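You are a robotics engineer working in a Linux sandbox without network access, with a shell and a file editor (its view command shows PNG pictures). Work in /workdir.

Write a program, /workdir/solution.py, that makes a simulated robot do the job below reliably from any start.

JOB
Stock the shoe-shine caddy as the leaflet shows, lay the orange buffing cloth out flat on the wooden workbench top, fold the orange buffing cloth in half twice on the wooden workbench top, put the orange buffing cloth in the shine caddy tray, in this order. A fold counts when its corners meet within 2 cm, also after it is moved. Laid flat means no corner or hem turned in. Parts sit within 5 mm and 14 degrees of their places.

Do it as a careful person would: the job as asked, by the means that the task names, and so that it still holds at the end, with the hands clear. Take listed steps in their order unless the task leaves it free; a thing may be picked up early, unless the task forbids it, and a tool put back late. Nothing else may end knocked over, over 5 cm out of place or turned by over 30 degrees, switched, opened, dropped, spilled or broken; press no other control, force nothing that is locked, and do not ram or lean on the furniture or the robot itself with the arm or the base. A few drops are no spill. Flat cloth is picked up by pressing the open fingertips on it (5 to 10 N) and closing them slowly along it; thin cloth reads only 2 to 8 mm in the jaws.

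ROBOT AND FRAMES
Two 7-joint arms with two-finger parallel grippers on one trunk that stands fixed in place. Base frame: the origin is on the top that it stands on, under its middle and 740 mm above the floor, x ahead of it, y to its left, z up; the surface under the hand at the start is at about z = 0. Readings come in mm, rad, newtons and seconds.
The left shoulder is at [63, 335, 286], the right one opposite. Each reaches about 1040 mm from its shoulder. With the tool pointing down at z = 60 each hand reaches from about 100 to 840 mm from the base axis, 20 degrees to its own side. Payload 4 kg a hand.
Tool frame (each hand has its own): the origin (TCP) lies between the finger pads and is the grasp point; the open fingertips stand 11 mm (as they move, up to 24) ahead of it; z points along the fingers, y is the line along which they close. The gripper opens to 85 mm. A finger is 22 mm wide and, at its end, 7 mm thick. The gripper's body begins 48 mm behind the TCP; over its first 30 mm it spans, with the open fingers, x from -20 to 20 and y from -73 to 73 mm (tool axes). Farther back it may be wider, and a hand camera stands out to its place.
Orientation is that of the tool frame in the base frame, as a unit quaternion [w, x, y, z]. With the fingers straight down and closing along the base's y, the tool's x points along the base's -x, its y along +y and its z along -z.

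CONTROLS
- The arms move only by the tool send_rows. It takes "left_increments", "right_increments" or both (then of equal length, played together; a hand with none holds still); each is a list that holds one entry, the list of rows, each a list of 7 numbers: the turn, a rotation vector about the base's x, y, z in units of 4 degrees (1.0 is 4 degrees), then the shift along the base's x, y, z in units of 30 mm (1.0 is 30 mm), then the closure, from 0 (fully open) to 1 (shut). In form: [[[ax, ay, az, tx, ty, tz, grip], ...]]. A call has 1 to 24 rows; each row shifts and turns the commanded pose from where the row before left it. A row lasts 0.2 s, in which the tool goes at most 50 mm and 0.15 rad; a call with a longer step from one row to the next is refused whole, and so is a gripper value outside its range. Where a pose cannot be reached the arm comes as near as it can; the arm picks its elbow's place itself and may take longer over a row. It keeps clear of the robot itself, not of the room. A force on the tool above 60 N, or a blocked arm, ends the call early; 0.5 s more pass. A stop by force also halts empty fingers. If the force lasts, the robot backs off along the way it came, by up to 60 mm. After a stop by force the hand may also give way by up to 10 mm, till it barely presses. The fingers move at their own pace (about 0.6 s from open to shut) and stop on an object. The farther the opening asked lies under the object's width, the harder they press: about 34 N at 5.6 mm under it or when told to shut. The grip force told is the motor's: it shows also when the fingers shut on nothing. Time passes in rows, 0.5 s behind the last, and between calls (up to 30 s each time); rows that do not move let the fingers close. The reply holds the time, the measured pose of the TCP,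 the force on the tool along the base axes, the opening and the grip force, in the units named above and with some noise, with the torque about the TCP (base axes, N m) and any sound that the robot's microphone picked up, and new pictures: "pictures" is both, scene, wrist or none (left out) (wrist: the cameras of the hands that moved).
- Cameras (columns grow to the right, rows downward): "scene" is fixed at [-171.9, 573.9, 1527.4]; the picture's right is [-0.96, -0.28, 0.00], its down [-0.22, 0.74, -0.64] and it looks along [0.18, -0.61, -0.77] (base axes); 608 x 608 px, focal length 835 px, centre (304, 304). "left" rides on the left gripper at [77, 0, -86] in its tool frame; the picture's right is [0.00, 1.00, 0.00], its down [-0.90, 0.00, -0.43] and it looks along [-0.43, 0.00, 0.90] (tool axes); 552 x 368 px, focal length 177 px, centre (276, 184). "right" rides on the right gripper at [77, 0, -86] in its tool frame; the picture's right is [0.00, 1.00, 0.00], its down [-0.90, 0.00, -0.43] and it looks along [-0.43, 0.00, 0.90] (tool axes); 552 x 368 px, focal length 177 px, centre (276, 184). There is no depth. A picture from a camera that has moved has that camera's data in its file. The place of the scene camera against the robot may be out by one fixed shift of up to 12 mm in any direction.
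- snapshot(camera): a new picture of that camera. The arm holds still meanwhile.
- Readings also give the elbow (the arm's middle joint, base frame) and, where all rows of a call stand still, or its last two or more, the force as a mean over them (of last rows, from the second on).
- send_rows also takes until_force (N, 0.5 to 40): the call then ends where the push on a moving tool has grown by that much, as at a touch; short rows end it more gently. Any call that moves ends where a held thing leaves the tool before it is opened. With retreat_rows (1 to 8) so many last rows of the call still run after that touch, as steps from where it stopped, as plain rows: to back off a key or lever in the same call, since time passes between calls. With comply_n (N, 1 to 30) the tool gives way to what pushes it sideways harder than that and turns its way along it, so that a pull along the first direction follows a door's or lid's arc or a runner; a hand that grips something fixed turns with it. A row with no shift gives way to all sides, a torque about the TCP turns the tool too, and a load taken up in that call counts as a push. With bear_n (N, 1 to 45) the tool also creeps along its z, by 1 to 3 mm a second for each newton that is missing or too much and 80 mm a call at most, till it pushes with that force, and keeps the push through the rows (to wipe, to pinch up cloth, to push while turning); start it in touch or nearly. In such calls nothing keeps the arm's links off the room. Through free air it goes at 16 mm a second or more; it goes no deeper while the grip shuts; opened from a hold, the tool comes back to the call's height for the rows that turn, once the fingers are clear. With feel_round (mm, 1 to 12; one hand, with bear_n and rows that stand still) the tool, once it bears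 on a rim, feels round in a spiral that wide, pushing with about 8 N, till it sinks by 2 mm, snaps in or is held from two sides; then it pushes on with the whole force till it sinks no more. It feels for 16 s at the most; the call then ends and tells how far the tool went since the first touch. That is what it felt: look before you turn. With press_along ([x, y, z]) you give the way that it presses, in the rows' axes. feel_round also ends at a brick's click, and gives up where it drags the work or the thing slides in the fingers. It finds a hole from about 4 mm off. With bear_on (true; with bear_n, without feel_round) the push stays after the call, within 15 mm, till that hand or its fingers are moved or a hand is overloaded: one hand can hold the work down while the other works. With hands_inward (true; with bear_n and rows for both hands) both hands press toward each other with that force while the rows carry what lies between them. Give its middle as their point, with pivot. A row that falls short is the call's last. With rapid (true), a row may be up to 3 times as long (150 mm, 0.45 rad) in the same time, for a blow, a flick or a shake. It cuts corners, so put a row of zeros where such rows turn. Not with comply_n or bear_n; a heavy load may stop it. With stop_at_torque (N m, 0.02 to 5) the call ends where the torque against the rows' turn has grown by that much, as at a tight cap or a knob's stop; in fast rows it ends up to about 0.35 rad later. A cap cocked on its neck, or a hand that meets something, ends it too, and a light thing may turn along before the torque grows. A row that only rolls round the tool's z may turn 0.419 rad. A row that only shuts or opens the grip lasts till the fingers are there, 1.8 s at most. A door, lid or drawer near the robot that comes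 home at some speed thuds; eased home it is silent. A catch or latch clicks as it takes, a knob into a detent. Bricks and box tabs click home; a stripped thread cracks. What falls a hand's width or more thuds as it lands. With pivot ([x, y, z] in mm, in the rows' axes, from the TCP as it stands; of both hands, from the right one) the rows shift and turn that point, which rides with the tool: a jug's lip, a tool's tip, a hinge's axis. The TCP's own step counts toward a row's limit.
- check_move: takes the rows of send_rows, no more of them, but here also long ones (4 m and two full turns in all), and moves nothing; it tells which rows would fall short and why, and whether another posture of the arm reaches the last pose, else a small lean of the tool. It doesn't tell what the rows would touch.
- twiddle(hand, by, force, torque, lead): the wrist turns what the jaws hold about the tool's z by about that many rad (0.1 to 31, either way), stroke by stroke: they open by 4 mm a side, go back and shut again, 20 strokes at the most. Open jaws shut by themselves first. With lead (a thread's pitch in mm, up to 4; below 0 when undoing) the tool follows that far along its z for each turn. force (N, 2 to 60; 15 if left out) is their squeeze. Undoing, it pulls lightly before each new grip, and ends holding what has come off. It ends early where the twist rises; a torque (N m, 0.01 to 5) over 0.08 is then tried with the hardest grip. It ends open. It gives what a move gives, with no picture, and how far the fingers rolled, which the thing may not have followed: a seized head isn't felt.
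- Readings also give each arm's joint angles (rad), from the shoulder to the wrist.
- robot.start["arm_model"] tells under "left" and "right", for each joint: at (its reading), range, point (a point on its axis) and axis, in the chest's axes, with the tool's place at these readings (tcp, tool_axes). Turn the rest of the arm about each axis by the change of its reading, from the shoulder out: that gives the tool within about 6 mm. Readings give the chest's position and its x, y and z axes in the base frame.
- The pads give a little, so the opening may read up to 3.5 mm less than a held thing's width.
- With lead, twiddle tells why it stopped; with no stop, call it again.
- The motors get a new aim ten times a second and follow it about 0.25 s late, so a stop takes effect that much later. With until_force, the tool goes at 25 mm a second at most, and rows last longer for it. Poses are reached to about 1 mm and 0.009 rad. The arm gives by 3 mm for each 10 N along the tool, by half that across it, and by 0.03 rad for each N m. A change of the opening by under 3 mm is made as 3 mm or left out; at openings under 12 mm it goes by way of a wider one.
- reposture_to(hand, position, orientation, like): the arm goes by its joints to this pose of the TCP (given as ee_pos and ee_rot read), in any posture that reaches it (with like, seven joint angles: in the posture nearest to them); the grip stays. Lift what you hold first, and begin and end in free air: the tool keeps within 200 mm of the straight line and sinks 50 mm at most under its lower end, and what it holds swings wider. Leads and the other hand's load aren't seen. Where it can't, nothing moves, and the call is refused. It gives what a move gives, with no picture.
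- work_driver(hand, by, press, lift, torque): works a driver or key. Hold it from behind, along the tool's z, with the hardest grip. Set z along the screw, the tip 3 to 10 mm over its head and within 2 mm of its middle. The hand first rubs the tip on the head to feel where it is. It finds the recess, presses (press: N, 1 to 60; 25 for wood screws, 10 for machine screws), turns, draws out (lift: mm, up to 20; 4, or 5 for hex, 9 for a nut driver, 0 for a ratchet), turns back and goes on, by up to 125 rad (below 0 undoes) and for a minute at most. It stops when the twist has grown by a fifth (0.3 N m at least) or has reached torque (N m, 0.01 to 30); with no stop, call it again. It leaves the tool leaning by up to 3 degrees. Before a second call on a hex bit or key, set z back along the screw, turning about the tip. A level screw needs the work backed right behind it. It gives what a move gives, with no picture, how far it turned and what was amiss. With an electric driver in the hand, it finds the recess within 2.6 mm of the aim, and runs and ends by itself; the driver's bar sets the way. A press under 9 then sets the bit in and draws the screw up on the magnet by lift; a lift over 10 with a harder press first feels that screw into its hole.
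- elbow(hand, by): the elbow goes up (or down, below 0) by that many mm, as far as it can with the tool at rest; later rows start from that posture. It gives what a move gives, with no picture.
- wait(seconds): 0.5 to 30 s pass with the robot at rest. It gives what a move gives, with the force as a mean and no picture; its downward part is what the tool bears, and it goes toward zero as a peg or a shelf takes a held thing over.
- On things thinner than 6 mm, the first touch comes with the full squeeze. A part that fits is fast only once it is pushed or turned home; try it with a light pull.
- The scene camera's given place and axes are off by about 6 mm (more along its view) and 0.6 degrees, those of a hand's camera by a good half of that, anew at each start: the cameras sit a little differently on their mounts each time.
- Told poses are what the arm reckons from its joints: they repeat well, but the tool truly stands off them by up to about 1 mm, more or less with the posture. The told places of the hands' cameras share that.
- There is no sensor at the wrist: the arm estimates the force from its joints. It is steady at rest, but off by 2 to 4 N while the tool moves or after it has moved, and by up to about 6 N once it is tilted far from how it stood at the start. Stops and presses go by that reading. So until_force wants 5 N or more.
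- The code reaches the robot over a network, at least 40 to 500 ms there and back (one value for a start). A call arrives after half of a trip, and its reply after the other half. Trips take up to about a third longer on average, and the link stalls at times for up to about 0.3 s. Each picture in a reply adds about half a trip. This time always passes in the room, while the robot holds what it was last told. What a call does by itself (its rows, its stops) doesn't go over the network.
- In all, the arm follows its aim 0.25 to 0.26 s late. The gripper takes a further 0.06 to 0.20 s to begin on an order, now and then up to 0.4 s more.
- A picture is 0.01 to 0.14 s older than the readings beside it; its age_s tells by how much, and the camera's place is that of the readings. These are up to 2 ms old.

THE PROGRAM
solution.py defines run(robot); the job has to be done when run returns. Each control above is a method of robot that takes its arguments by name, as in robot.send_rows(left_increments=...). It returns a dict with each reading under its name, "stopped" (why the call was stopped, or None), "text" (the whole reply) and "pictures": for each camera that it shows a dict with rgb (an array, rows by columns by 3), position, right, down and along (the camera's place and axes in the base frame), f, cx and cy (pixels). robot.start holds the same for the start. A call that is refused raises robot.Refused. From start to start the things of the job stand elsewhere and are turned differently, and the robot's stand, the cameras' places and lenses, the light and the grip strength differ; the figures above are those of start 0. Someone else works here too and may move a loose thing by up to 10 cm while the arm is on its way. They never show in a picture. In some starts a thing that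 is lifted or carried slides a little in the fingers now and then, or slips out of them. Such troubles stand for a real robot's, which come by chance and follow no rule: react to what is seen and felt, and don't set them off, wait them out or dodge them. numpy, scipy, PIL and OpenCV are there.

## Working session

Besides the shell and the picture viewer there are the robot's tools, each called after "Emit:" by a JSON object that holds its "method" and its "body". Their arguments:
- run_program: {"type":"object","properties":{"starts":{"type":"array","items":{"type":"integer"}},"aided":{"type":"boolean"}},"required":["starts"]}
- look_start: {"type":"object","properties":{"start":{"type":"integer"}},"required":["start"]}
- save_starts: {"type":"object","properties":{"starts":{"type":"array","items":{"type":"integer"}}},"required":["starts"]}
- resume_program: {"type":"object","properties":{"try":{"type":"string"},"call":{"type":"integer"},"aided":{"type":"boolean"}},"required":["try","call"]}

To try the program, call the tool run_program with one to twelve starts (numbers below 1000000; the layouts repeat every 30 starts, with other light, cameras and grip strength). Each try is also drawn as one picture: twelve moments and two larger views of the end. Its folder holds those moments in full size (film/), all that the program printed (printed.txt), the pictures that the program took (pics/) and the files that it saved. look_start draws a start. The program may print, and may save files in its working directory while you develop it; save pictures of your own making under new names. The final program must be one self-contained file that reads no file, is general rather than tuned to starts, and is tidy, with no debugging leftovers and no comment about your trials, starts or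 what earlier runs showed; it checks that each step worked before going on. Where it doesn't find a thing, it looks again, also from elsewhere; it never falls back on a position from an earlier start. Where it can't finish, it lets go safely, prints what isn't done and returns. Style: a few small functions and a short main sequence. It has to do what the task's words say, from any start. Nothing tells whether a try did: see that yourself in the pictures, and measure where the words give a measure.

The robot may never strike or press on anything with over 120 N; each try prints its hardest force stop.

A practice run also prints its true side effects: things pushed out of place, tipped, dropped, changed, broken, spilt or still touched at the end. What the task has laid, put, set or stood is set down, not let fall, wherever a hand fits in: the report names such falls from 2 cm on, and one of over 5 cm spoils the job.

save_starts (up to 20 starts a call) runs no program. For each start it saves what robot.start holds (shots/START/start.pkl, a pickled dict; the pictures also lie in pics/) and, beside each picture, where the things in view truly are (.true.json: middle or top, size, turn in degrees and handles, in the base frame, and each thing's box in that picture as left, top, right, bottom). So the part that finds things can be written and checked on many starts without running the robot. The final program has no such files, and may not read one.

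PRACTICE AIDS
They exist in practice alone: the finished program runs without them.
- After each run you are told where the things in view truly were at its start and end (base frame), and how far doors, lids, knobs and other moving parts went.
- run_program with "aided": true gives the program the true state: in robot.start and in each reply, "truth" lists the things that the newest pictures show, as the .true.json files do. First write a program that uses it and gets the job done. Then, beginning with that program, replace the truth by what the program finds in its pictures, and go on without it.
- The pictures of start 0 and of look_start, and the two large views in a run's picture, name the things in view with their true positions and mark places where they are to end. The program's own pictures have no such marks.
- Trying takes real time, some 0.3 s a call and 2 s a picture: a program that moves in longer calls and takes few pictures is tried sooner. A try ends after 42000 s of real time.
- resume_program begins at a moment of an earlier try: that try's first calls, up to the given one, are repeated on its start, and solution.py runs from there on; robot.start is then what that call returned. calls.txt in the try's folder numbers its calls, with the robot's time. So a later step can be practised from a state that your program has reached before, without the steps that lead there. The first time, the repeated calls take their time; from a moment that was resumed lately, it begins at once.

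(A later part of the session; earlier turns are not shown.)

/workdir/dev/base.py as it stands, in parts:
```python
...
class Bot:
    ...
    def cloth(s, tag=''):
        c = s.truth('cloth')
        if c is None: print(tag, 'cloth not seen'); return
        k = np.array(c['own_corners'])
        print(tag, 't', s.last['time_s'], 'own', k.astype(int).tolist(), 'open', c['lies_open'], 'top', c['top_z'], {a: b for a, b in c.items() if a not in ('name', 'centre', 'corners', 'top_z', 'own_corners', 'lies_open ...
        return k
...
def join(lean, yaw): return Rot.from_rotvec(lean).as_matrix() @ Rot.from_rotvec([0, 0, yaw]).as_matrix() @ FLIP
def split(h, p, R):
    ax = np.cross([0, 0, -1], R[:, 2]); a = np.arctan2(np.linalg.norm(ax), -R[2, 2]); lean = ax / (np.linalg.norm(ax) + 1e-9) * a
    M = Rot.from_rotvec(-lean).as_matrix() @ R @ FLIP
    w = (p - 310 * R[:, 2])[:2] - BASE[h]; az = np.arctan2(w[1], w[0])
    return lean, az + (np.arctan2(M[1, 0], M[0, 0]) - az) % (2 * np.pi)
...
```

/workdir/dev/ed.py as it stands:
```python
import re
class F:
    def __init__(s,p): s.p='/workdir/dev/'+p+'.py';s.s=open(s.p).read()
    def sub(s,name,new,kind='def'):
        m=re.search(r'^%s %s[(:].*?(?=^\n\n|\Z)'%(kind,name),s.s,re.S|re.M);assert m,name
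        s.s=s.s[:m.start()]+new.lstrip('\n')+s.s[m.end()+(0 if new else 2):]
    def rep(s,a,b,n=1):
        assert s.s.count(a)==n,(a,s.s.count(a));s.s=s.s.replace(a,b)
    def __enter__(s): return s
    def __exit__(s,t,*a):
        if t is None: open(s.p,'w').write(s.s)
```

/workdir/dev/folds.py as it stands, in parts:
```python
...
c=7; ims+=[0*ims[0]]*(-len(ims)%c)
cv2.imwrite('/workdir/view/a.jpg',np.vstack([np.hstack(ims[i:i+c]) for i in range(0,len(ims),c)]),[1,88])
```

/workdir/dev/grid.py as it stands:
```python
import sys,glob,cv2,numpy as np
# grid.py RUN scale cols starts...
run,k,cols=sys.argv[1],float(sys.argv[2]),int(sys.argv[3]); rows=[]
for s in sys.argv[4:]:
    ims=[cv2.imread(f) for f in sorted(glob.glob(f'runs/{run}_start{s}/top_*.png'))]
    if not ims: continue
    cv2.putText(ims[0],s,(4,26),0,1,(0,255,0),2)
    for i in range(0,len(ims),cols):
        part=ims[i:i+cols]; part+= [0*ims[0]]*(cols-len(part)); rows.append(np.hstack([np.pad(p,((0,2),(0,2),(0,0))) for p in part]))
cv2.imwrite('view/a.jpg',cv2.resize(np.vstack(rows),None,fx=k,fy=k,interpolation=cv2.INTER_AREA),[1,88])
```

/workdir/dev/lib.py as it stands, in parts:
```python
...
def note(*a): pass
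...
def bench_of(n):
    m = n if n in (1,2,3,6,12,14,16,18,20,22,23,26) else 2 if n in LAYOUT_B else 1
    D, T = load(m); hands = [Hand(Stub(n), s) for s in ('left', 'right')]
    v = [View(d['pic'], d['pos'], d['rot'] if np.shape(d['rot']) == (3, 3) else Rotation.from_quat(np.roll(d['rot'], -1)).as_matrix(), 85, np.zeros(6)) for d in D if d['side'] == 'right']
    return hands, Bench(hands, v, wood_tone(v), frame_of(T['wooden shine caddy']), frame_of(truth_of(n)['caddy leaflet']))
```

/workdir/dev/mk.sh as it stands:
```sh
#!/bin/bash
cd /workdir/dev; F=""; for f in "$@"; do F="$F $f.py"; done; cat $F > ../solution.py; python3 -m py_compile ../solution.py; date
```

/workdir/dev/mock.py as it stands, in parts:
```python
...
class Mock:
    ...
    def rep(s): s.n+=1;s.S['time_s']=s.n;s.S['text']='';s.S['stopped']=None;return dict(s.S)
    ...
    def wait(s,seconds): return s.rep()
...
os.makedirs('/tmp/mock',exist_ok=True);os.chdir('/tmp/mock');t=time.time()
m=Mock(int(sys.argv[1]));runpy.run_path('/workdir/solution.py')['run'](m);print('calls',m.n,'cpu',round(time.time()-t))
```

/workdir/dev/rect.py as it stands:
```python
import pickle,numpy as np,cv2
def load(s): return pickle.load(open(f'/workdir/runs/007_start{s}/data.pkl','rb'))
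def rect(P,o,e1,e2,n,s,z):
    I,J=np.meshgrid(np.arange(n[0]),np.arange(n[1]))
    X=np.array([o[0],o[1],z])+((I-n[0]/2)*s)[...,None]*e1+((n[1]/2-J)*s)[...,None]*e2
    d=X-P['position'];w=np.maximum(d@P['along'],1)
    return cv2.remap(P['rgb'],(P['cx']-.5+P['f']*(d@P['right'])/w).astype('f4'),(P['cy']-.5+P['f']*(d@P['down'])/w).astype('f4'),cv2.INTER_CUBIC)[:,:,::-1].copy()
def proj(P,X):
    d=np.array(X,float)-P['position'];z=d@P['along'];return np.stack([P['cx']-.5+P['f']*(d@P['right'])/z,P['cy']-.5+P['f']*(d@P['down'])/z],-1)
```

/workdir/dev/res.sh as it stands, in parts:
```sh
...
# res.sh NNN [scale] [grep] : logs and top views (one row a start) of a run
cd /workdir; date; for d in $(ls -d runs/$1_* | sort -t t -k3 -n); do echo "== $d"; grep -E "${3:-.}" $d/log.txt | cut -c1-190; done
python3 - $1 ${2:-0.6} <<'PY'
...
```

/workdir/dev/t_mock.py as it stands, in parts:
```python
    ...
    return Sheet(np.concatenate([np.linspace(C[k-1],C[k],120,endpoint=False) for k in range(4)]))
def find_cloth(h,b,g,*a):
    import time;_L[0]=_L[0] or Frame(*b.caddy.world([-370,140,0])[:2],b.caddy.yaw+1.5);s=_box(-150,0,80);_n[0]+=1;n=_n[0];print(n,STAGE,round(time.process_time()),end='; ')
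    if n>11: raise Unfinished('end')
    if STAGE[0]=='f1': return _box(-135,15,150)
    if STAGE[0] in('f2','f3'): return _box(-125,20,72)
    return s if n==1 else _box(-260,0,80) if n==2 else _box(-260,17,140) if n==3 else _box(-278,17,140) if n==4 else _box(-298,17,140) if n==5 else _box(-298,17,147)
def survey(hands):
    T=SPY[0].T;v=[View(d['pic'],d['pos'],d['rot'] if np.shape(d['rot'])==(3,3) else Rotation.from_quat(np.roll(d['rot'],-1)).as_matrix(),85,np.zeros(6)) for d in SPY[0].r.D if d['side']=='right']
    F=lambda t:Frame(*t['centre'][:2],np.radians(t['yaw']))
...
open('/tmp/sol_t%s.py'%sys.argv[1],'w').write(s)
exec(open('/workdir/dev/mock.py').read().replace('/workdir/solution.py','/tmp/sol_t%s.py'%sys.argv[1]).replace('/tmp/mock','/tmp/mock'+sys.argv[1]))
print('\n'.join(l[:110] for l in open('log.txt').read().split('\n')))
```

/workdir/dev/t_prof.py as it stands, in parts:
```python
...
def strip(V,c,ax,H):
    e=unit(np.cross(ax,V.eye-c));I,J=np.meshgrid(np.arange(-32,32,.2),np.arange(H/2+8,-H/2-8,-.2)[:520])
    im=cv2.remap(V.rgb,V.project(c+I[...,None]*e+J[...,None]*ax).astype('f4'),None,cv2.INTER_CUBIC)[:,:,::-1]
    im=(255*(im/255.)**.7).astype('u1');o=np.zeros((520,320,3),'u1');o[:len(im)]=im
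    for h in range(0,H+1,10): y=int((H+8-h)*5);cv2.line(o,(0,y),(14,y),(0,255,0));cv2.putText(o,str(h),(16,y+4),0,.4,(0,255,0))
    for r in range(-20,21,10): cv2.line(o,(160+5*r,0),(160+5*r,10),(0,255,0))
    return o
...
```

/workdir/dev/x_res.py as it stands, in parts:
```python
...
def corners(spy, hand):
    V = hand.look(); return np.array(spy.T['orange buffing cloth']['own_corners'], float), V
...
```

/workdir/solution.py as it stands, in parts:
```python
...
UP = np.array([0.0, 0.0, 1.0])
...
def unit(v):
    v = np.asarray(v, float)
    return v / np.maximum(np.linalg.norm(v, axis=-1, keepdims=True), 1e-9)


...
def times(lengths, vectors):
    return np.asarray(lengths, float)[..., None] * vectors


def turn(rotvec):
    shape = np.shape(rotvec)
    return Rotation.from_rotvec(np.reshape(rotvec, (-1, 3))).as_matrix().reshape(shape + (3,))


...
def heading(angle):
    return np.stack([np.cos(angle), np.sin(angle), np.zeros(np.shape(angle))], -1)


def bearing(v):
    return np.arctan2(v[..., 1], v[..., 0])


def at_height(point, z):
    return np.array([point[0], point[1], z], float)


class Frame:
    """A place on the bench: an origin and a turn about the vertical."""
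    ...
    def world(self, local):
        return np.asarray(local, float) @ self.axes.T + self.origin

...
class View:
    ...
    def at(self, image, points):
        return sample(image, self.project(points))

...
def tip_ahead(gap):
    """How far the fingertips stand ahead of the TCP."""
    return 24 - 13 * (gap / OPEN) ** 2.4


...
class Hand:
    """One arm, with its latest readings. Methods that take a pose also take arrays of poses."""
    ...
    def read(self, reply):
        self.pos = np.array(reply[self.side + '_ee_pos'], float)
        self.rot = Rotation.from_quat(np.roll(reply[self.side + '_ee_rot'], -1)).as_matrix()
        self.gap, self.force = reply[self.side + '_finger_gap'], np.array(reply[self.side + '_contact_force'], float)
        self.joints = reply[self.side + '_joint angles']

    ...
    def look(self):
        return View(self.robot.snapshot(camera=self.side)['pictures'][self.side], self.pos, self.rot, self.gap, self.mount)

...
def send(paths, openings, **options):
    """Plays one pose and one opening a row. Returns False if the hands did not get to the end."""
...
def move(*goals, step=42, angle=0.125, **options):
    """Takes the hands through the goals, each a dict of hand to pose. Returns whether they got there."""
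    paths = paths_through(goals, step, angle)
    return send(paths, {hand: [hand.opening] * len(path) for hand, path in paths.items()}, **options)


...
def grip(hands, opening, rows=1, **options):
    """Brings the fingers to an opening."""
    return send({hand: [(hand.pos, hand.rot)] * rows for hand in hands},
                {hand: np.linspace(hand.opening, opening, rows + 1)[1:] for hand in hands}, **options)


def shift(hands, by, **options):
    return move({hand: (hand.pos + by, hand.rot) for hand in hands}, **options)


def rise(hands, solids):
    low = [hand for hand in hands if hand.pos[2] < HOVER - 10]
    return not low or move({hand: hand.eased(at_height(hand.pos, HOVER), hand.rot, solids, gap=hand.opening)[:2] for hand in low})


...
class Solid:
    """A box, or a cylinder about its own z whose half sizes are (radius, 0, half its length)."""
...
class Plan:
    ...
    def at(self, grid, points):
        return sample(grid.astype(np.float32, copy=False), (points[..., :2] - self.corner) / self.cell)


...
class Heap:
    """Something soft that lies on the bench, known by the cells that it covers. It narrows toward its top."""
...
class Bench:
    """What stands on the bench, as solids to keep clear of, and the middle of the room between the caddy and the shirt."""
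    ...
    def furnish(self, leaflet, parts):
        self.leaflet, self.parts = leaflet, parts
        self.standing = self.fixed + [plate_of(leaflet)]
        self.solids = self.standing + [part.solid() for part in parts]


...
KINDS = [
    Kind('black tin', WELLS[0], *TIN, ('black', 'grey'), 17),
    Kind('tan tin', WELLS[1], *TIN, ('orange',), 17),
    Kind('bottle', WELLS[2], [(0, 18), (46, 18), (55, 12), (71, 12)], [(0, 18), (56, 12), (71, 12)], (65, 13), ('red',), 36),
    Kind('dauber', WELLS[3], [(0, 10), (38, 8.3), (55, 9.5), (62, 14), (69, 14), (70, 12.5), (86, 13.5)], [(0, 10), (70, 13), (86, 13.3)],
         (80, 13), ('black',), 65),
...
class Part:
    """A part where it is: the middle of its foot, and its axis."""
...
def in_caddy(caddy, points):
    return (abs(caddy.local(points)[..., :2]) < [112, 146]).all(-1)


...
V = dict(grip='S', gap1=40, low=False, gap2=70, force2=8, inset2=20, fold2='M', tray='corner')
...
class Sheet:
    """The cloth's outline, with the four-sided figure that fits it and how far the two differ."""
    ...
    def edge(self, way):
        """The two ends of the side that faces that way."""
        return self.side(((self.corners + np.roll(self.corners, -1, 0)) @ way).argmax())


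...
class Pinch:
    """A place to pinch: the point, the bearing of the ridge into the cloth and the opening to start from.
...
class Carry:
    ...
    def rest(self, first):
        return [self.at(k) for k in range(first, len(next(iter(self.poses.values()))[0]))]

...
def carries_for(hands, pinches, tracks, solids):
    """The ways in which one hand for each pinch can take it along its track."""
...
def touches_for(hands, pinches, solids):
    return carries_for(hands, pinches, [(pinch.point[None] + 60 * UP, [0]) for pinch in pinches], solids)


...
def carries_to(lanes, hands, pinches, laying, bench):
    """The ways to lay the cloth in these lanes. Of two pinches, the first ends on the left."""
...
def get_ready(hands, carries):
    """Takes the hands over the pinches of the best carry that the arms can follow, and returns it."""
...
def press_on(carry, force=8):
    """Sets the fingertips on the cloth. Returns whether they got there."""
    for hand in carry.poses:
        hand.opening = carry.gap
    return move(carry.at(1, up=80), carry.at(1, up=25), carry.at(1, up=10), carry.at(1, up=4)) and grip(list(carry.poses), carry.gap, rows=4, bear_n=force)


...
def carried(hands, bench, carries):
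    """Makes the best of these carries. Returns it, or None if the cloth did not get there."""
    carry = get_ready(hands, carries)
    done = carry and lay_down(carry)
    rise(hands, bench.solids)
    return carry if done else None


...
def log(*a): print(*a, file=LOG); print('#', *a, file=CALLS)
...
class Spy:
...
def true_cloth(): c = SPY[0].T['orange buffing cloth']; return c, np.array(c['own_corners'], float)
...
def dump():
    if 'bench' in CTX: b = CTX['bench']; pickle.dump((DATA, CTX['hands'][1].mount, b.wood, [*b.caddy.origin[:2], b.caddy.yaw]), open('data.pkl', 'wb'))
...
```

```bash
cd /workdir/dev && cat > /tmp/e2.py <<'EOF'
from ed import F
with F('p5_cloth') as f:
    f.rep("V = dict(grip='S', gap1=40, low=False, gap2=70, force2=8, inset2=20, fold2='M', tray='corner')",
          "V = dict(grip='s', gap1=40, cuff=35, reach=40, depth=50, gap3=84, press3=True, roll=0)")
    f.rep("self.lane, self.force, self.taut, self.pressed = None, 8, False, False", "self.lane, self.toward, self.taut, self.pressed = None, 0 * UP, False, False")
    f.sub('trailing', '''
def trailing(hang, drag, drop=12):
    """The way, in a lane's frame, that lays hanging cloth out flat. Its hem touches down at a glancing angle."""
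    path = [[-hang - 90, 0, hang + 14], [-0.95 * hang - 15, 0, 0.92 * hang - 6], [-0.5 * hang - 15, 0, 0.45 * hang], [-25, 0, 28]]
    return np.r_[np.subtract(path, [drag, 0, 0]), [[0, 0, drop]]]
''')
    f.sub('pinch_up', '''
def stroke(hands, opening, force, toward=0 * UP):
    """Opens or shuts fingers that press on the cloth. A finger that lies toward the given side stays put."""
    paths, gaps = {}, np.linspace(hands[0].opening, opening, int(abs(opening - hands[0].opening) / 6) + 2)
    for hand in hands:
        aside = times((gaps[0] - gaps) / 2 * np.sign(hand.rot[:, 1] @ toward), hand.rot[:, 1])
        ahead = times(np.maximum(tip_ahead(gaps[0]) - tip_ahead(gaps), 0), hand.rot[:, 2])
        paths[hand] = [(pos, hand.rot) for pos in (hand.pos + aside + ahead)[1:]]
    return send(paths, dict.fromkeys(hands, gaps[1:]), bear_n=force)


def pinch_up(carry):
    """Presses the open fingertips on the cloth, shuts them and lifts a little."""
    if press_on(carry):
        stroke(list(carry.poses), 0, 8, carry.toward)
        shift(carry.poses, UP * 15, step=10)
''')
    f.rep('''    if STAGE[0] != 'flat':
        for goal in carry.rest(6)[:-1]: done = done and move(goal, step=16); note('step', carry)
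        done = done and move(carry.at(-1), step=16)
    else:
        done = done and move(*carry.rest(6), step=16)
''', '''    done = done and move(*carry.rest(6), step=16)
''')
    f.rep("grip(hands, carry.gap + 8, rows=9, bear_n=6)", "stroke(hands, min(carry.gap + 8, 84), 6)")
    f.sub('wipe', '''
def wipe(hands, bench, start, end):
    """Pins the cloth with one fingertip and wipes it out flat with the other."""
    gap, out = np.linalg.norm(end - start), unit(end - start)
    pinch = Pinch((start + end) / 2, bearing(out) + np.pi / 2, 0, gap)
    pinch.point[2] += 20 * in_caddy(bench.caddy, start)
    carry = get_ready(hands, touches_for(hands, [pinch], bench.solids))
    if carry:
        (hand, (pos, rot)), = carry.at(1).items()
        carry.gap, carry.poses[hand][0][1] = 0, pos - out * gap / 2 + (tip_ahead(gap) - tip_ahead(0)) * rot[:, 2]
        if V['roll']: carry.poses[hand][1][1] = turn(V['roll'] * np.cross(out, UP)) @ rot
        note('wipe', end, -out, hand, 0)
        if press_on(carry, 6):
            stroke([hand], gap, 6, -out)
        shift([hand], UP * 30, step=10)
        note('wipe', end, -out, hand, 2)
    rise(hands, bench.solids)
''')
    f.sub('second_folds', '''
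def second_folds(hands, bench, crease, hems):
    """The ways to sweep one end of the strip up into a cuff and carry it over to the other end.

    The ends of the strip's crease and of its hems are given anticlockwise round it.
    """
    found, cuff = [], V['cuff']
    share, z = np.array([[0.02, 35], [0.14, 75], [0.32, 105], [0.5, 115], [0.75, 90], [0.95, 45], [1, 16]]).T
    for (a, b), (far_a, far_b) in permutations(zip(hems, crease[::-1])):
        way = unit(far_a + far_b - a - b)
        pinches = [Pinch(end + (cuff - 10) / 2 * way, bearing(other - end), 15, cuff + 10) for end, other in ((a, b), (b, a))]
        starts = [pinch.point + (pinch.gap / 2 - 2) * way for pinch in pinches]
        goals = [far_a - V['reach'] * way + (pinch.point - a) @ unit(b - a) * unit(far_b - far_a) for pinch in pinches]
        tracks = [(start + times(share, goal - start) + times(z, UP), 0 * z) for start, goal in zip(starts, goals)]
        for carry in carries_for(hands, pinches, tracks, bench.solids):
            carry.lane, carry.toward = Frame(*((crease + hems).mean(0) / 2 + 15 * way)[:2], bearing(-way)), way
            found.append(carry)
    return found
''')
    f.sub('stowings', '''
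def stowings(hands, bench, sheet, to_corners):
    """The ways to take the folded cloth by its stack of corners and draw it over the rim into the tray."""
    corner, tray = sheet.corners[(sheet.corners @ to_corners).argmax()], bench.caddy.world([0, 36, 0])
    pinch = Pinch(corner, bearing(sheet.middle - corner), V['depth'], V['gap3'], 0)
    pinch.point[2] += 18 * in_caddy(bench.caddy, pinch.point)
    lanes = [(0, Frame(*(tray + (105 - V['depth']) * heading(yaw))[:2], yaw)) for yaw in bench.caddy.yaw + np.radians((45, -45, -135))]
    found = carries_to(lanes, hands, [pinch], np.array([[-250, 0, 198], [-185, 0, 165], [-84, 0, 75], [-15, 0, 48], [0, 0, 32]]), bench)
    for carry in found:
        carry.pressed = V['press3']
    return found
''')
EOF
python3 -c "exec(open('/tmp/e2.py').read())"
cat > emb.py <<'EOF'
# emb.py N -> x_emb.py : bench of start N for resumed runs
from lib import *
import zlib,base64
hands,b=bench_of(int(sys.argv[1])); D,mount,wood,caddy=pickle.load(open(f'/workdir/runs/{sys.argv[2]}_start{sys.argv[1]}/data.pkl','rb'))
d=dict(wood=wood,caddy=caddy,mount=mount,top=b.top,middle=b.middle,fixed=[(s.centre,s.half,s.axes) if isinstance(s,Solid) else s.nearness>999 for s in b.fixed],model=hands[0].robot.start['arm_model'])
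open('x_emb.py','w').write('''
def resumed(robot):
    import zlib, base64
    d = pickle.loads(zlib.decompress(base64.b64decode(%r))); spy = Spy(robot); spy.start = {'arm_model': d['model'], **spy.start}
    if 'left_ee_pos' not in spy.start: spy.start.update(spy.wait(seconds=0.5))
    hands = [Hand(spy, s) for s in ('left', 'right')]; hands[1].mount = d['mount']; b = Bench.__new__(Bench)
    for h in hands: h.opening = h.gap if h.gap > 20 else 0
    b.wood, b.caddy, b.top, b.middle = d['wood'], Frame(*d['caddy']), d['top'], d['middle']; b.fixed = [Solid(*s) if isinstance(s, tuple) else Heap(s) for s in d['fixed']]
    b.furnish(Frame(*b.caddy.world([170, 345, 0])[:2], b.caddy.yaw), [Part(k, b.caddy.world(k.well), UP) for k in KINDS]); CTX.update(hands=hands, bench=b); LIMIT[0] = 1e9
    return spy, hands, b
def vary(): pass
def run(robot):
    import traceback
    try: trial(*resumed(robot))
    except Exception: log(traceback.format_exc()[-500:])
    dump()
'''%base64.b64encode(zlib.compress(pickle.dumps(d))))
EOF
python3 emb.py 9 045
cat > x_try.py <<'EOF'
def fold2(hands, bench, sheet):
    K = true_cloth()[1]; x = -unit(at_height(K.mean(0) - sheet.middle, 0))
    STAGE[0] = 'f2'; second = carried(hands, bench, second_folds(hands, bench, sheet.edge(x), sheet.edge(-x)))
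    sheet = find_cloth(hands, bench, second.lane.world([-60, 0, 0]), 310); note('f2', sheet, second.lane); x = second.lane.axes[:, 0]
    for pos, rot in list(second.at(-1).values())[::-1]:
        p = pos + 24 * rot[:, 2]; wipe(hands, bench, p + 30 * x, p - 52 * x)
    sheet = find_cloth(hands, bench, sheet.middle, 310); note('f2', sheet, second.lane); return sheet
def tray(hands, bench, sheet):
    way = unit(at_height(true_cloth()[1].mean(0) - sheet.middle, 0))
    STAGE[0] = 'f3'; third = carried(hands, bench, stowings(hands, bench, sheet, way))
    sheet = find_cloth(hands, bench, bench.caddy.world([0, 36, 0]), 310); note('f3', sheet, third.lane)
    wipe(hands, bench, *third.lane.world([[V['depth'] - 72, 0, 0], [V['depth'] + 10, 0, 0]]))
    sheet = find_cloth(hands, bench, sheet.middle, 310); note('f3', sheet, third.lane); return sheet
def trial(spy, hands, bench):
    sheet = find_cloth(hands, bench, bench.middle, 330)
    sheet = fold2(hands, bench, sheet)
    sheet = tray(hands, bench, sheet)
EOF
echo 'cd /workdir/dev; ./mk.sh p0_head p1_view p2_arm p3_find p4_stock p4b_leaflet p5_cloth x_spy x_note x_emb x_try' > mkr.sh; chmod +x mkr.sh; ./mkr.sh
cat > t_res.py <<'EOF'
import sys
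s=open('/workdir/solution.py').read()+'''
def find_cloth(h,b,g,*a):
    F=Frame(*g[:2],b.caddy.yaw+(0 if STAGE[0]=='f3' else 1.05)); w=150 if STAGE[0]=='flat' and not os.environ.get('SQ') else 75
    C=F.world([[-75,-w,3],[75,-w,3],[75,w,3],[-75,w,3]]); K=[C[0].tolist(),C[0 if w==75 else 3].tolist()]*2
    SPY[0].r.T['orange buffing cloth']['own_corners']=K; h[1].look()
    return Sheet(np.concatenate([np.linspace(C[k-1],C[k],120,endpoint=False) for k in range(4)]))
import os
'''
open('/tmp/sol_r.py','w').write(s); sys.argv=['',1]
exec(open('/workdir/dev/mock.py').read().replace('/workdir/solution.py','/tmp/sol_r.py'))
print('\n'.join(l[:90] for l in open('log.txt').read().split('\n')))
EOF
python3 t_res.py
```

```text
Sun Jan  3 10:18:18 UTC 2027
calls 49 cpu 1
  carry t6 lr lane [-341, 298] -30 m 69 gaps [3.0, 3.0]
1 f2 t13 share 0.24 sides [150, 150, 150, 150] blunt [0, 0, 0, 0] rag 0 | open 0.23 top 70
  wipe r 0 [162, -135, 3] [162, -135, 3] gap 82.00000000000006
  wipe l 0 [162, -15, 3] [162, -15, 3] gap 82.0
2 f2 t27 share 0.24 sides [150, 150, 150, 150] blunt [0, 0, 0, 0] rag 0 | open 0.23 top 70
  carry t33 r lane [39, -3] -45 m 41 gaps [3.0]
3 f3 t43 share 0.24 sides [150, 150, 150, 150] blunt [0, 0, 0, 0] rag 0 | open 0.23 top 70
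  wipe r 0 [115, 106, 3] [115, 106, 3] gap 82.00000000000006
4 f3 t49 share 0.24 sides [150, 150, 150, 150] blunt [0, 0, 0, 0] rag 0 | open 0.23 top 70
```

Emit:
{"method": "resume_program", "body": {"try": "045_start9", "call": 321, "aided": true}}

```text
start 9: the program ran to its end; ended at 884 s after 66 calls; force stops 0; side effects: none; picture: runs/046_start9/film.png
truly, at the start (base frame, mm): black polish tin middle [36.0, -776.0, 21.0], turned 72.0 degrees; tan polish tin middle [112.0, -725.0, 24.0], turned 175.0 degrees; leather cream bottle middle [215.0, -791.0, 36.0], turned -152.0 degrees; polish dauber middle [221.0, -690.0, 55.0], turned -12.0 degrees; orange buffing cloth middle [212.0, -175.0, 21.0], its own corners [[167.0, -143.0, 1.0], [114.0, -197.0, 26.0], [273.0, -159.0, 8.0], [276.0, -106.0, 2.0]], 23% lying open; wooden workbench top top [340.0, -340.0, 0.0], turned -90.0 degrees; shine caddy tray top [181.0, -535.0, 18.0], turned -90.0 degrees; blue work t-shirt middle [482.0, 143.0, 44.0], its own corners (two of the hem, then the upper outer ends) [[388.0, 135.0, 4.0], [492.0, 161.0, 2.0], [401.0, 14.0, 12.0], [413.0, 202.0, 1.0]], the middle of its top edge [592.0, 111.0, 4.0], 12% lying open; shining board middle [145.0, -590.0, 6.0], turned -90.0 degrees; wooden shine caddy middle [145.0, -535.0, 28.0], turned -90.0 degrees; caddy leaflet middle [494.0, -399.0, 133.0], turned -85.0 degrees
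truly, at the end (base frame, mm): black polish tin middle [34.0, -461.0, 30.0], turned 173.0 degrees; tan polish tin middle [34.0, -524.0, 30.0], turned 157.0 degrees; leather cream bottle middle [34.0, -580.0, 54.0], turned -169.0 degrees; polish dauber middle [34.0, -622.0, 61.0], turned -69.0 degrees; orange buffing cloth middle [176.0, -532.0, 28.0], its own corners [[102.0, -464.0, 47.0], [102.0, -465.0, 29.0], [111.0, -475.0, 19.0], [115.0, -471.0, 41.0]], 24% lying open; wooden workbench top top [340.0, -340.0, 0.0], turned -90.0 degrees; shine caddy tray top [181.0, -535.0, 18.0], turned -90.0 degrees; wooden shine caddy middle [145.0, -535.0, 28.0], turned -90.0 degrees; shining board middle [145.0, -590.0, 6.0], turned -90.0 degrees
```

```bash
cd /workdir && cat > dev/rr.py <<'EOF'
from lib import *
d=sorted(glob.glob('/workdir/runs/*_start*'))[-1]; print(d, os.popen('date +%H:%M').read().strip())
for l in open(d+'/log.txt'):
    if 'short: row 1' not in l: print(l.rstrip().replace(', ',',')[:200])
D=pickle.load(open(d+'/data.pkl','rb'))[0]; ims=[]
for r in D:
    if r['views'] and 'ring' not in r and r['tag'] in (sys.argv[1].split(',') if len(sys.argv)>1 else ()):
        im=np.ascontiguousarray(r['views'][0][0]['rgb'][60:320,146:406,::-1]); cv2.putText(im,r.get('stage','')+r['tag'],(4,16),0,.5,(255,255,255),1); ims.append(im)
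ims=[cv2.imread(f) for f in sorted(glob.glob(d+'/top_*png'))]+ims; c=min(len(ims),6); ims+=[0*ims[0]]*(-len(ims)%c)
cv2.imwrite('/workdir/view/a.jpg',np.vstack([np.hstack(ims[i:i+c]) for i in range(0,len(ims),c)]),[1,90])
EOF
python3 dev/rr.py carry,laid
```

```text
/workdir/runs/046_start9 10:44
  carry t764 lr lane [-334,314] -30 m 82 gaps [7.6,3.2]
1 f2 t789 share 0.24 sides [157,141,157,140] blunt [2,3,3,2] rag 2 | open 0.26 top 26 [[-125,-81,22],[-127,-79,6],[-129,-70,1],[-109,-65,23]] spread 30
  wipe r 3 [35,-128,23] [0,-128,23] gap 82.1
  wipe l 3 [-1,-3,23] [-13,1,23] gap 82.1
2 f2 t834 share 0.24 sides [156,144,159,139] blunt [2,2,6,1] rag 4 | open 0.25 top 23 [[-173,-79,19],[-171,-77,4],[-173,-69,1],[-156,-63,23]] spread 28
  carry t854 r lane [-39,-3] -135 m 33 gaps [6.1]
3 f3 t882 share 0.22 sides [139,158,137,136] blunt [1,5,8,3] rag 5 | open 0.24 top 51 [[51,6,47],[50,7,29],[37,7,19],[37,2,41]] spread 31
4 f3 t884 share 0.22 sides [140,159,137,136] blunt [1,5,9,3] rag 6 | open 0.24 top 51 [[51,6,47],[50,7,29],[37,7,19],[37,2,41]] spread 31
```

View /workdir/view/a.jpg

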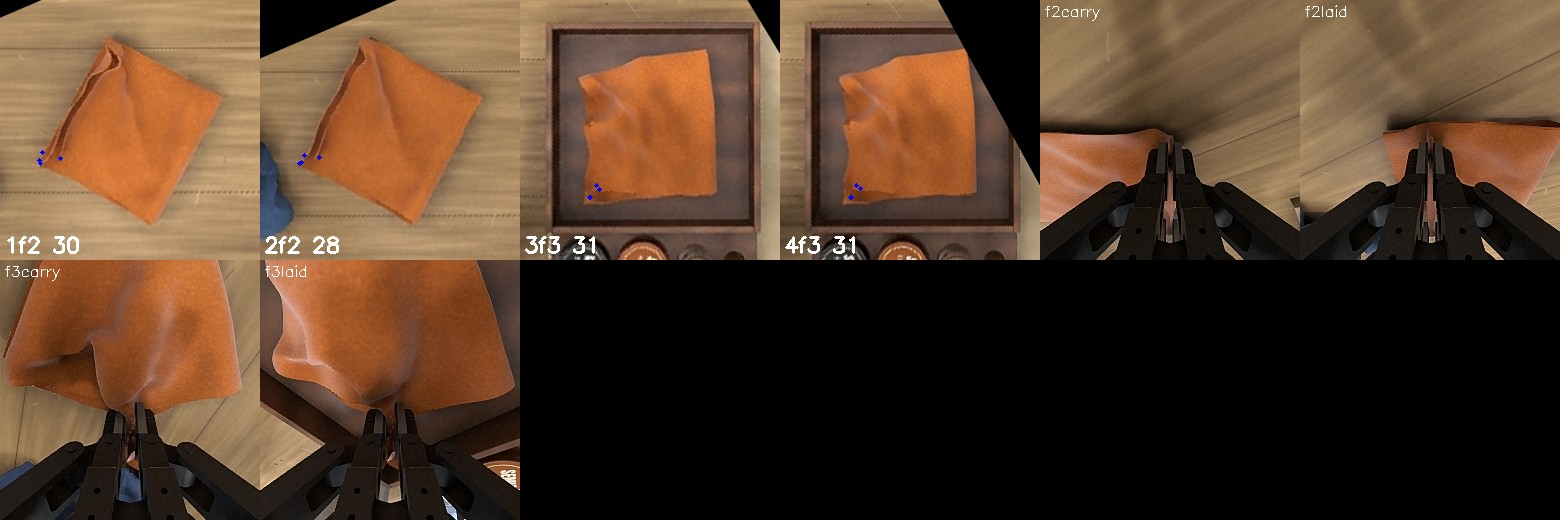

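```bash
cd /workdir/dev; sed -i "s/roll=0)/roll=0.05)/; s/np.radians((45, -45, -135))\]/np.radians((45, -45))]/" p5_cloth.py && ./mkr.sh && python3 t_res.py
```

```text
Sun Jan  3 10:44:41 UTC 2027
calls 49 cpu 1
  carry t6 lr lane [-341, 298] -30 m 69 gaps [3.0, 3.0]
1 f2 t13 share 0.24 sides [150, 150, 150, 150] blunt [0, 0, 0, 0] rag 0 | open 0.23 top 70
  wipe r 0 [162, -135, 3] [162, -135, 3] gap 82.00000000000006
  wipe l 0 [162, -15, 3] [162, -15, 3] gap 82.0
2 f2 t27 share 0.24 sides [150, 150, 150, 150] blunt [0, 0, 0, 0] rag 0 | open 0.23 top 70
  carry t33 r lane [39, -3] -45 m 41 gaps [3.0]
3 f3 t43 share 0.24 sides [150, 150, 150, 150] blunt [0, 0, 0, 0] rag 0 | open 0.23 top 70
  wipe r 0 [115, 106, 3] [115, 106, 3] gap 82.00000000000006
4 f3 t49 share 0.24 sides [150, 150, 150, 150] blunt [0, 0, 0, 0] rag 0 | open 0.23 top 70
```

Emit:
{"method": "resume_program", "body": {"try": "045_start9", "call": 321, "aided": true}}

```text
start 9: the program ran to its end; ended at 910 s after 73 calls; force stops 0; side effects: none; picture: runs/047_start9/film.png
truly, at the start (base frame, mm): black polish tin middle [36.0, -776.0, 21.0], turned 72.0 degrees; tan polish tin middle [112.0, -725.0, 24.0], turned 175.0 degrees; leather cream bottle middle [215.0, -791.0, 36.0], turned -152.0 degrees; polish dauber middle [221.0, -690.0, 55.0], turned -12.0 degrees; orange buffing cloth middle [212.0, -175.0, 21.0], its own corners [[167.0, -143.0, 1.0], [114.0, -197.0, 26.0], [273.0, -159.0, 8.0], [276.0, -106.0, 2.0]], 23% lying open; wooden workbench top top [340.0, -340.0, 0.0], turned -90.0 degrees; shine caddy tray top [181.0, -535.0, 18.0], turned -90.0 degrees; blue work t-shirt middle [482.0, 143.0, 44.0], its own corners (two of the hem, then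 the upper outer ends) [[388.0, 135.0, 4.0], [492.0, 161.0, 2.0], [401.0, 14.0, 12.0], [413.0, 202.0, 1.0]], the middle of its top edge [592.0, 111.0, 4.0], 12% lying open; shining board middle [145.0, -590.0, 6.0], turned -90.0 degrees; wooden shine caddy middle [145.0, -535.0, 28.0], turned -90.0 degrees; caddy leaflet middle [494.0, -399.0, 133.0], turned -85.0 degrees
truly, at the end (base frame, mm): black polish tin middle [34.0, -461.0, 30.0], turned 173.0 degrees; tan polish tin middle [34.0, -524.0, 30.0], turned 157.0 degrees; leather cream bottle middle [34.0, -580.0, 54.0], turned -170.0 degrees; polish dauber middle [34.0, -622.0, 61.0], turned -69.0 degrees; orange buffing cloth middle [181.0, -543.0, 28.0], its own corners [[105.0, -625.0, 19.0], [132.0, -614.0, 19.0], [124.0, -600.0, 19.0], [99.0, -605.0, 34.0]], 23% lying open; wooden workbench top top [340.0, -340.0, 0.0], turned -90.0 degrees; shine caddy tray top [181.0, -535.0, 18.0], turned -90.0 degrees; wooden shine caddy middle [145.0, -535.0, 28.0], turned -90.0 degrees; shining board middle [145.0, -590.0, 6.0], turned -90.0 degrees
```

```bash
cd /workdir && python3 dev/rr.py wipe2
```

```text
/workdir/runs/047_start9 10:51
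  carry t764 lr lane [-334,314] -30 m 82 gaps [4.4,10.8]
1 f2 t792 share 0.25 sides [160,151,155,151] blunt [6,4,7,2] rag 4 | open 0.26 top 25 [[-140,-81,18],[-130,-79,2],[-132,-70,1],[-122,-65,23]] spread 27
  wipe r 3 [22,-126,23] [21,-125,23] gap 82.5
  wipe l 3 [2,-15,17] [13,-2,19] gap 82.1
2 f2 t834 share 0.26 sides [159,152,157,153] blunt [4,4,5,3] rag 3 | open 0.28 top 20 [[-146,-79,10],[-128,-78,1],[-130,-68,1],[-130,-66,19]] spread 22
  carry t850 r lane [39,-3] -45 m 28 gaps [6.8]
3 f3 t881 share 0.17 sides [109,128,151,132] blunt [10,16,11,10] rag 45 | open 0.21 top 59 [[57,10,33],[38,11,27],[31,11,25],[36,13,50]] spread 28
  wipe r 0 [3,-10,33] [-2,-10,19] gap 82.1
4 f3 t909 share 0.20 sides [127,135,152,144] blunt [4,19,10,7] rag 15 | open 0.23 top 46 [[62,10,19],[35,22,19],[31,6,19],[52,-8,34]] spread 37
```

View /workdir/view/a.jpg

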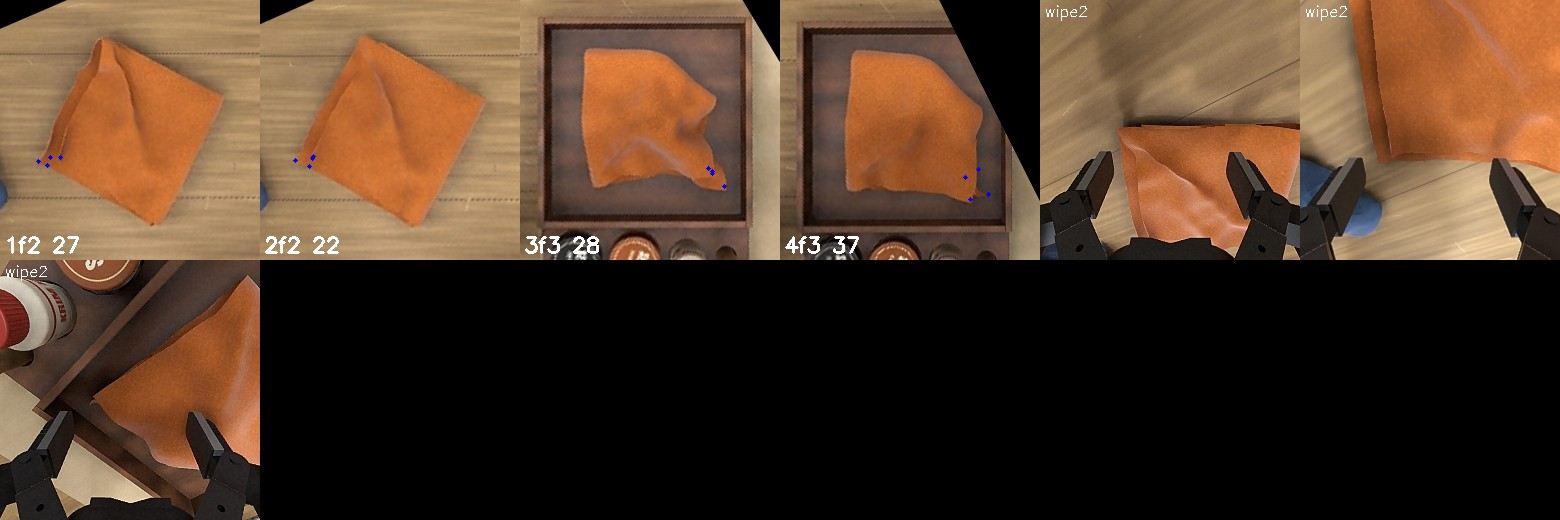

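```bash
cd /workdir; for s in 7 24; do grep -h "wipe\|sides" runs/045_start$s/log.txt | sed 's/, /,/g; s/share [0-9.]* //; s/ gap.*//' | head -19 | cut -c1-140; echo; done; python3 dev/grid.py 045 0.55 13 7 24 4
```

```text
  ! 288.4 stopped in row 2 (right hand): it sank and bears again,or is held from two sides; the commanded pose is now the measured one
5 s t727 sides [270,295,283,291] blunt [30,4,10,12] rag 21 | open 0.87 top 20 [257,281,274,293] [9,16,1,1]
  wipe l 2 [6,5,1] [-41,-15,5]
  wipe l 3 [7,4,1] [-14,6,2]
  wipe r 1 [34,-33,20] [3,-34,17]
6 w t815 sides [288,310,289,310] blunt [2,1,4,11] rag 8 | open 0.98 top 17 [277,303,291,313] [8,17,5,1]
  wipe l 1 [30,-4,17] [6,-1,21]
7 w t847 sides [290,309,291,305] blunt [2,2,5,4] rag 4 | open 0.98 top 21 [285,304,292,314] [8,21,5,1]
8 t t888 sides [273,310,291,293] blunt [2,1,7,10] rag 10 | open 0.93 top 19 [283,291,278,313] [8,19,7,2]
9 A t963 sides [289,282,291,282] blunt [8,9,5,10] rag 10 | open 0.89 top 20 [281,273,252,298] [9,20,8,1]
  wipe l 2 [23,-5,8] [-31,-3,9]
  wipe r 3 [32,86,1] [32,87,1]
10 w t1022 sides [287,275,286,282] blunt [4,8,4,8] rag 13 | open 0.88 top 18 [277,275,247,297] [9,18,8,1]
11 t t1050 sides [286,278,293,281] blunt [3,8,4,9] rag 13 | open 0.89 top 21 [282,276,246,298] [9,21,9,1]
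12 t t1084 sides [292,283,289,284] blunt [5,11,3,8] rag 8 | open 0.9 top 21 [280,275,254,298] [9,21,8,1]
13 t t1112 sides [290,282,294,283] blunt [5,10,3,9] rag 9 | open 0.9 top 21 [283,276,251,298] [9,21,6,1]
14 sx t1148 sides [296,266,272,279] blunt [9,10,2,6] rag 10 | open 0.85 top 19 [266,286,256,289] [16,12,13,1]
  wipe r 0 [19,-2,16] [-12,-3,7]
15 w t1177 sides [287,276,290,284] blunt [9,6,4,4] rag 15 | open 0.89 top 19 [279,293,247,299] [7,14,15,1]

  wipe l 0 [23,-2,8] [-32,-2,4]
  wipe r 1 [31,34,1] [11,36,1]
  wipe r 2 [-1,49,1] [-6,53,1]
  wipe r 3 [70,9,1] [47,11,1]
5 w t610 sides [298,301,273,313] blunt [7,26,5,19] rag 19 | open 0.95 top 19 [276,255,268,283] [4,1,1,1]
  wipe r 1 [43,8,1] [-6,9,1]
  wipe l 3 [78,23,1] [76,27,1]
6 w t662 sides [296,308,283,310] blunt [7,24,3,19] rag 18 | open 0.98 top 14 [276,269,270,284] [6,1,6,1]
7 s t729 sides [310,271,297,290] blunt [21,9,11,8] rag 14 | open 0.92 top 19 [253,299,271,280] [7,3,1,1]
  wipe l 3 [42,-4,1] [-9,0,1]
  wipe r 1 [48,-9,3] [47,-7,3]
  wipe l 2 [17,-49,1] [17,-49,1]
8 w t815 sides [311,289,305,290] blunt [20,5,6,6] rag 15 | open 0.98 top 10 [282,308,266,282] [7,3,1,1]
  wipe l 3 [45,4,1] [-4,6,1]
9 w t856 sides [310,291,305,290] blunt [20,4,5,5] rag 14 | open 0.97 top 10 [287,307,264,282] [7,3,1,1]
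10 B t912 sides [297,307,271,289] blunt [8,22,6,16] rag 15 | open 0.91 top 21 [244,302,272,282] [5,16,3,1]
  wipe r 3 [38,6,1] [-5,11,1]
  wipe r 0 [16,63,4] [16,63,5]
  wipe l 1 [41,11,15] [-13,8,11]
```

View /workdir/view/a.jpg

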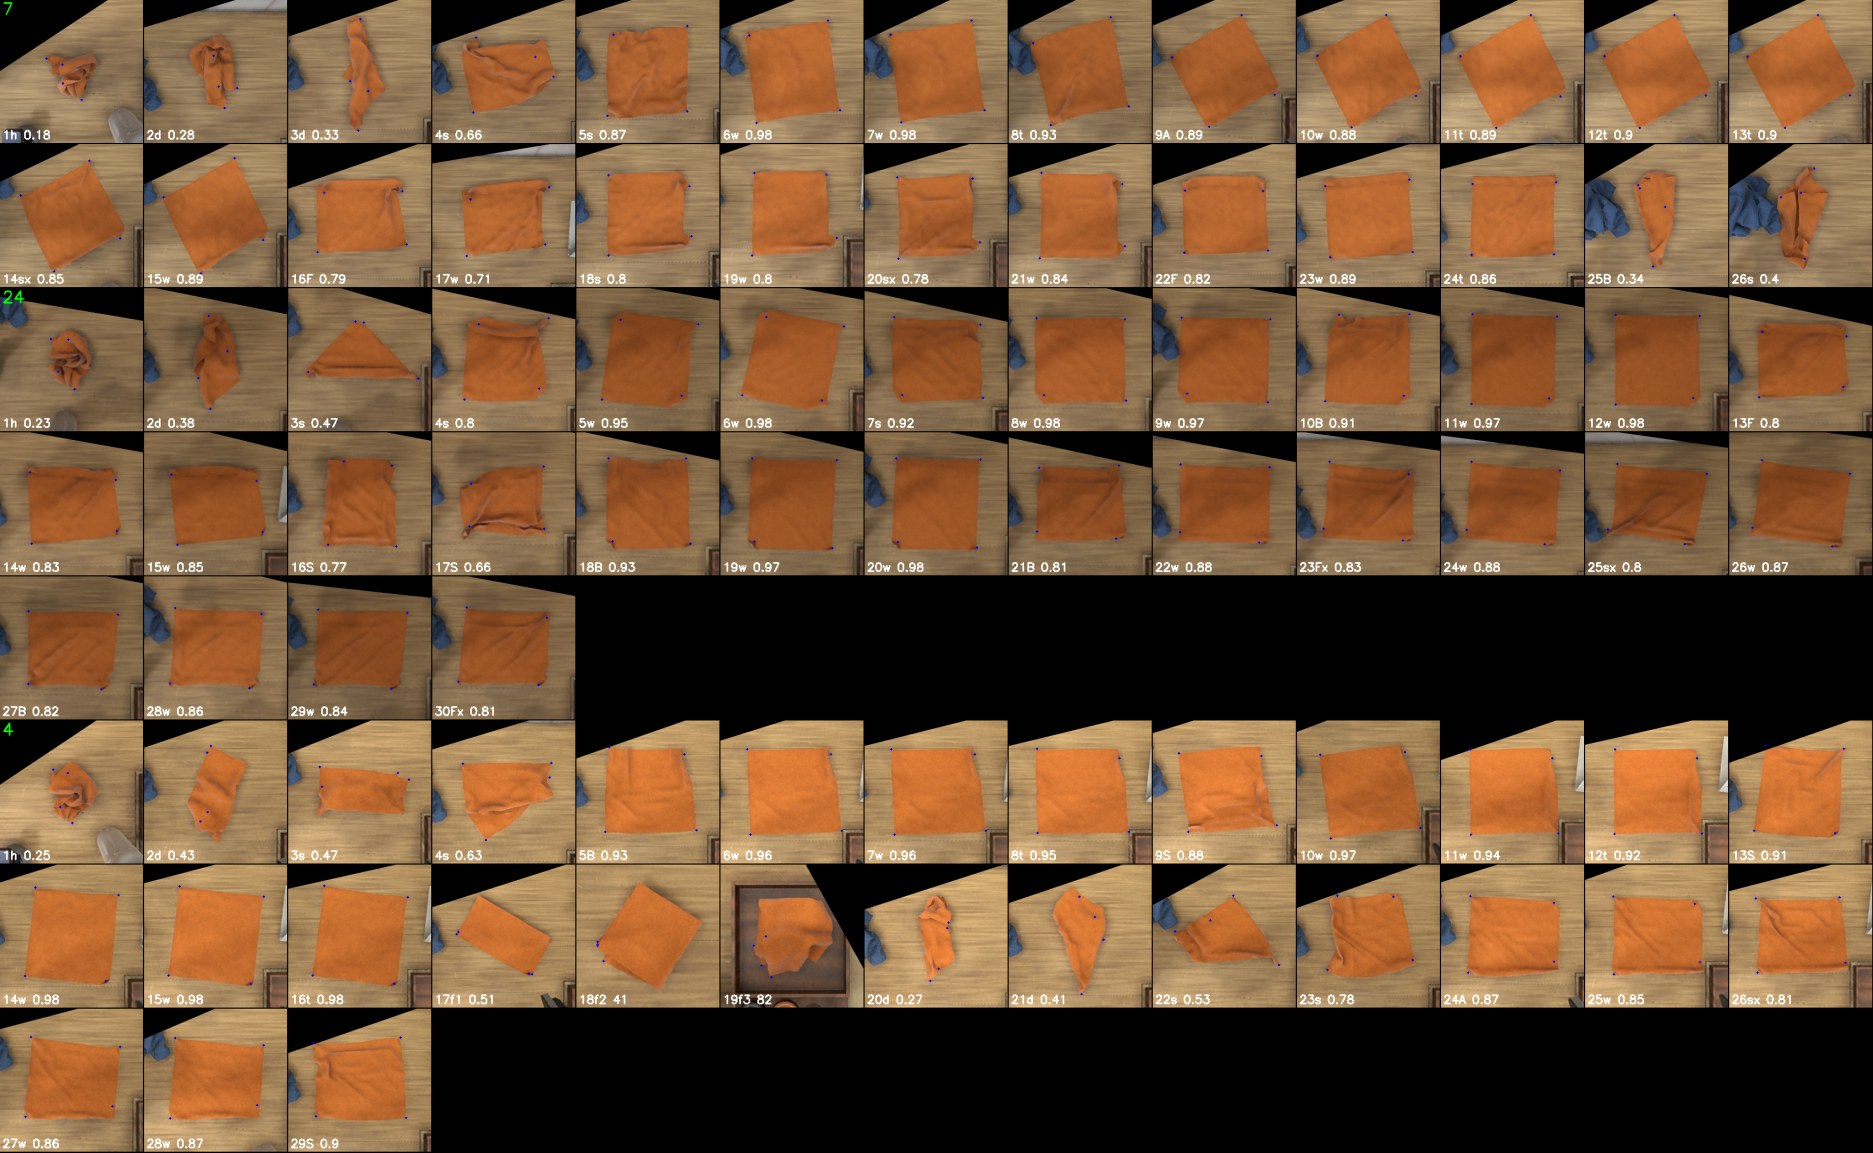

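```bash
cd /workdir/dev; python3 - <<'EOF'
from ed import F
with F('p5_cloth') as f:
    f.rep("np.radians((45, -45))]", "np.radians((45, -45, -135))]")
    f.rep("grip(hands, max(hands[0].opening, 40), 3)", "grip(hands, max(hands[0].opening, 36), 3)")
with F('x_try') as f:
    f.rep("    wipe(hands, bench, *third.lane.world([[V['depth'] - 72, 0, 0], [V['depth'] + 10, 0, 0]]))\n    sheet = find_cloth(hands, bench, sheet.middle, 310); note('f3', sheet, third.lane); return sheet", "    return sheet")
    f.rep("    sheet = find_cloth(hands, bench, bench.middle, 330)\n", "    V.update(cuff=50, reach=50, depth=25, gap3=78, press3=False)\n    sheet = find_cloth(hands, bench, bench.middle, 330)\n")
EOF
./mkr.sh
```

```text
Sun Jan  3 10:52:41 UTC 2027
```

Emit:
{"method": "resume_program", "body": {"try": "045_start9", "call": 321, "aided": true}}

```text
start 9: the program ran to its end; ended at 867 s after 57 calls; force stops 0; side effects: none; picture: runs/048_start9/film.png
truly, at the start (base frame, mm): black polish tin middle [36.0, -776.0, 21.0], turned 72.0 degrees; tan polish tin middle [112.0, -725.0, 24.0], turned 175.0 degrees; leather cream bottle middle [215.0, -791.0, 36.0], turned -152.0 degrees; polish dauber middle [221.0, -690.0, 55.0], turned -12.0 degrees; orange buffing cloth middle [212.0, -175.0, 21.0], its own corners [[167.0, -143.0, 1.0], [114.0, -197.0, 26.0], [273.0, -159.0, 8.0], [276.0, -106.0, 2.0]], 23% lying open; wooden workbench top top [340.0, -340.0, 0.0], turned -90.0 degrees; shine caddy tray top [181.0, -535.0, 18.0], turned -90.0 degrees; blue work t-shirt middle [482.0, 143.0, 44.0], its own corners (two of the hem, then the upper outer ends) [[388.0, 135.0, 4.0], [492.0, 161.0, 2.0], [401.0, 14.0, 12.0], [413.0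, 202.0, 1.0]], the middle of its top edge [592.0, 111.0, 4.0], 12% lying open; shining board middle [145.0, -590.0, 6.0], turned -90.0 degrees; wooden shine caddy middle [145.0, -535.0, 28.0], turned -90.0 degrees; caddy leaflet middle [494.0, -399.0, 133.0], turned -85.0 degrees
truly, at the end (base frame, mm): black polish tin middle [34.0, -461.0, 30.0], turned 173.0 degrees; tan polish tin middle [34.0, -524.0, 30.0], turned 157.0 degrees; leather cream bottle middle [34.0, -580.0, 54.0], turned -170.0 degrees; polish dauber middle [34.0, -622.0, 61.0], turned -69.0 degrees; orange buffing cloth middle [183.0, -538.0, 29.0], its own corners [[128.0, -612.0, 39.0], [113.0, -616.0, 40.0], [104.0, -598.0, 54.0], [142.0, -602.0, 19.0]], 25% lying open; wooden workbench top top [340.0, -340.0, 0.0], turned -90.0 degrees; shine caddy tray top [181.0, -535.0, 18.0], turned -90.0 degrees; wooden shine caddy middle [145.0, -535.0, 28.0], turned -90.0 degrees; shining board middle [145.0, -590.0, 6.0], turned -90.0 degrees
```

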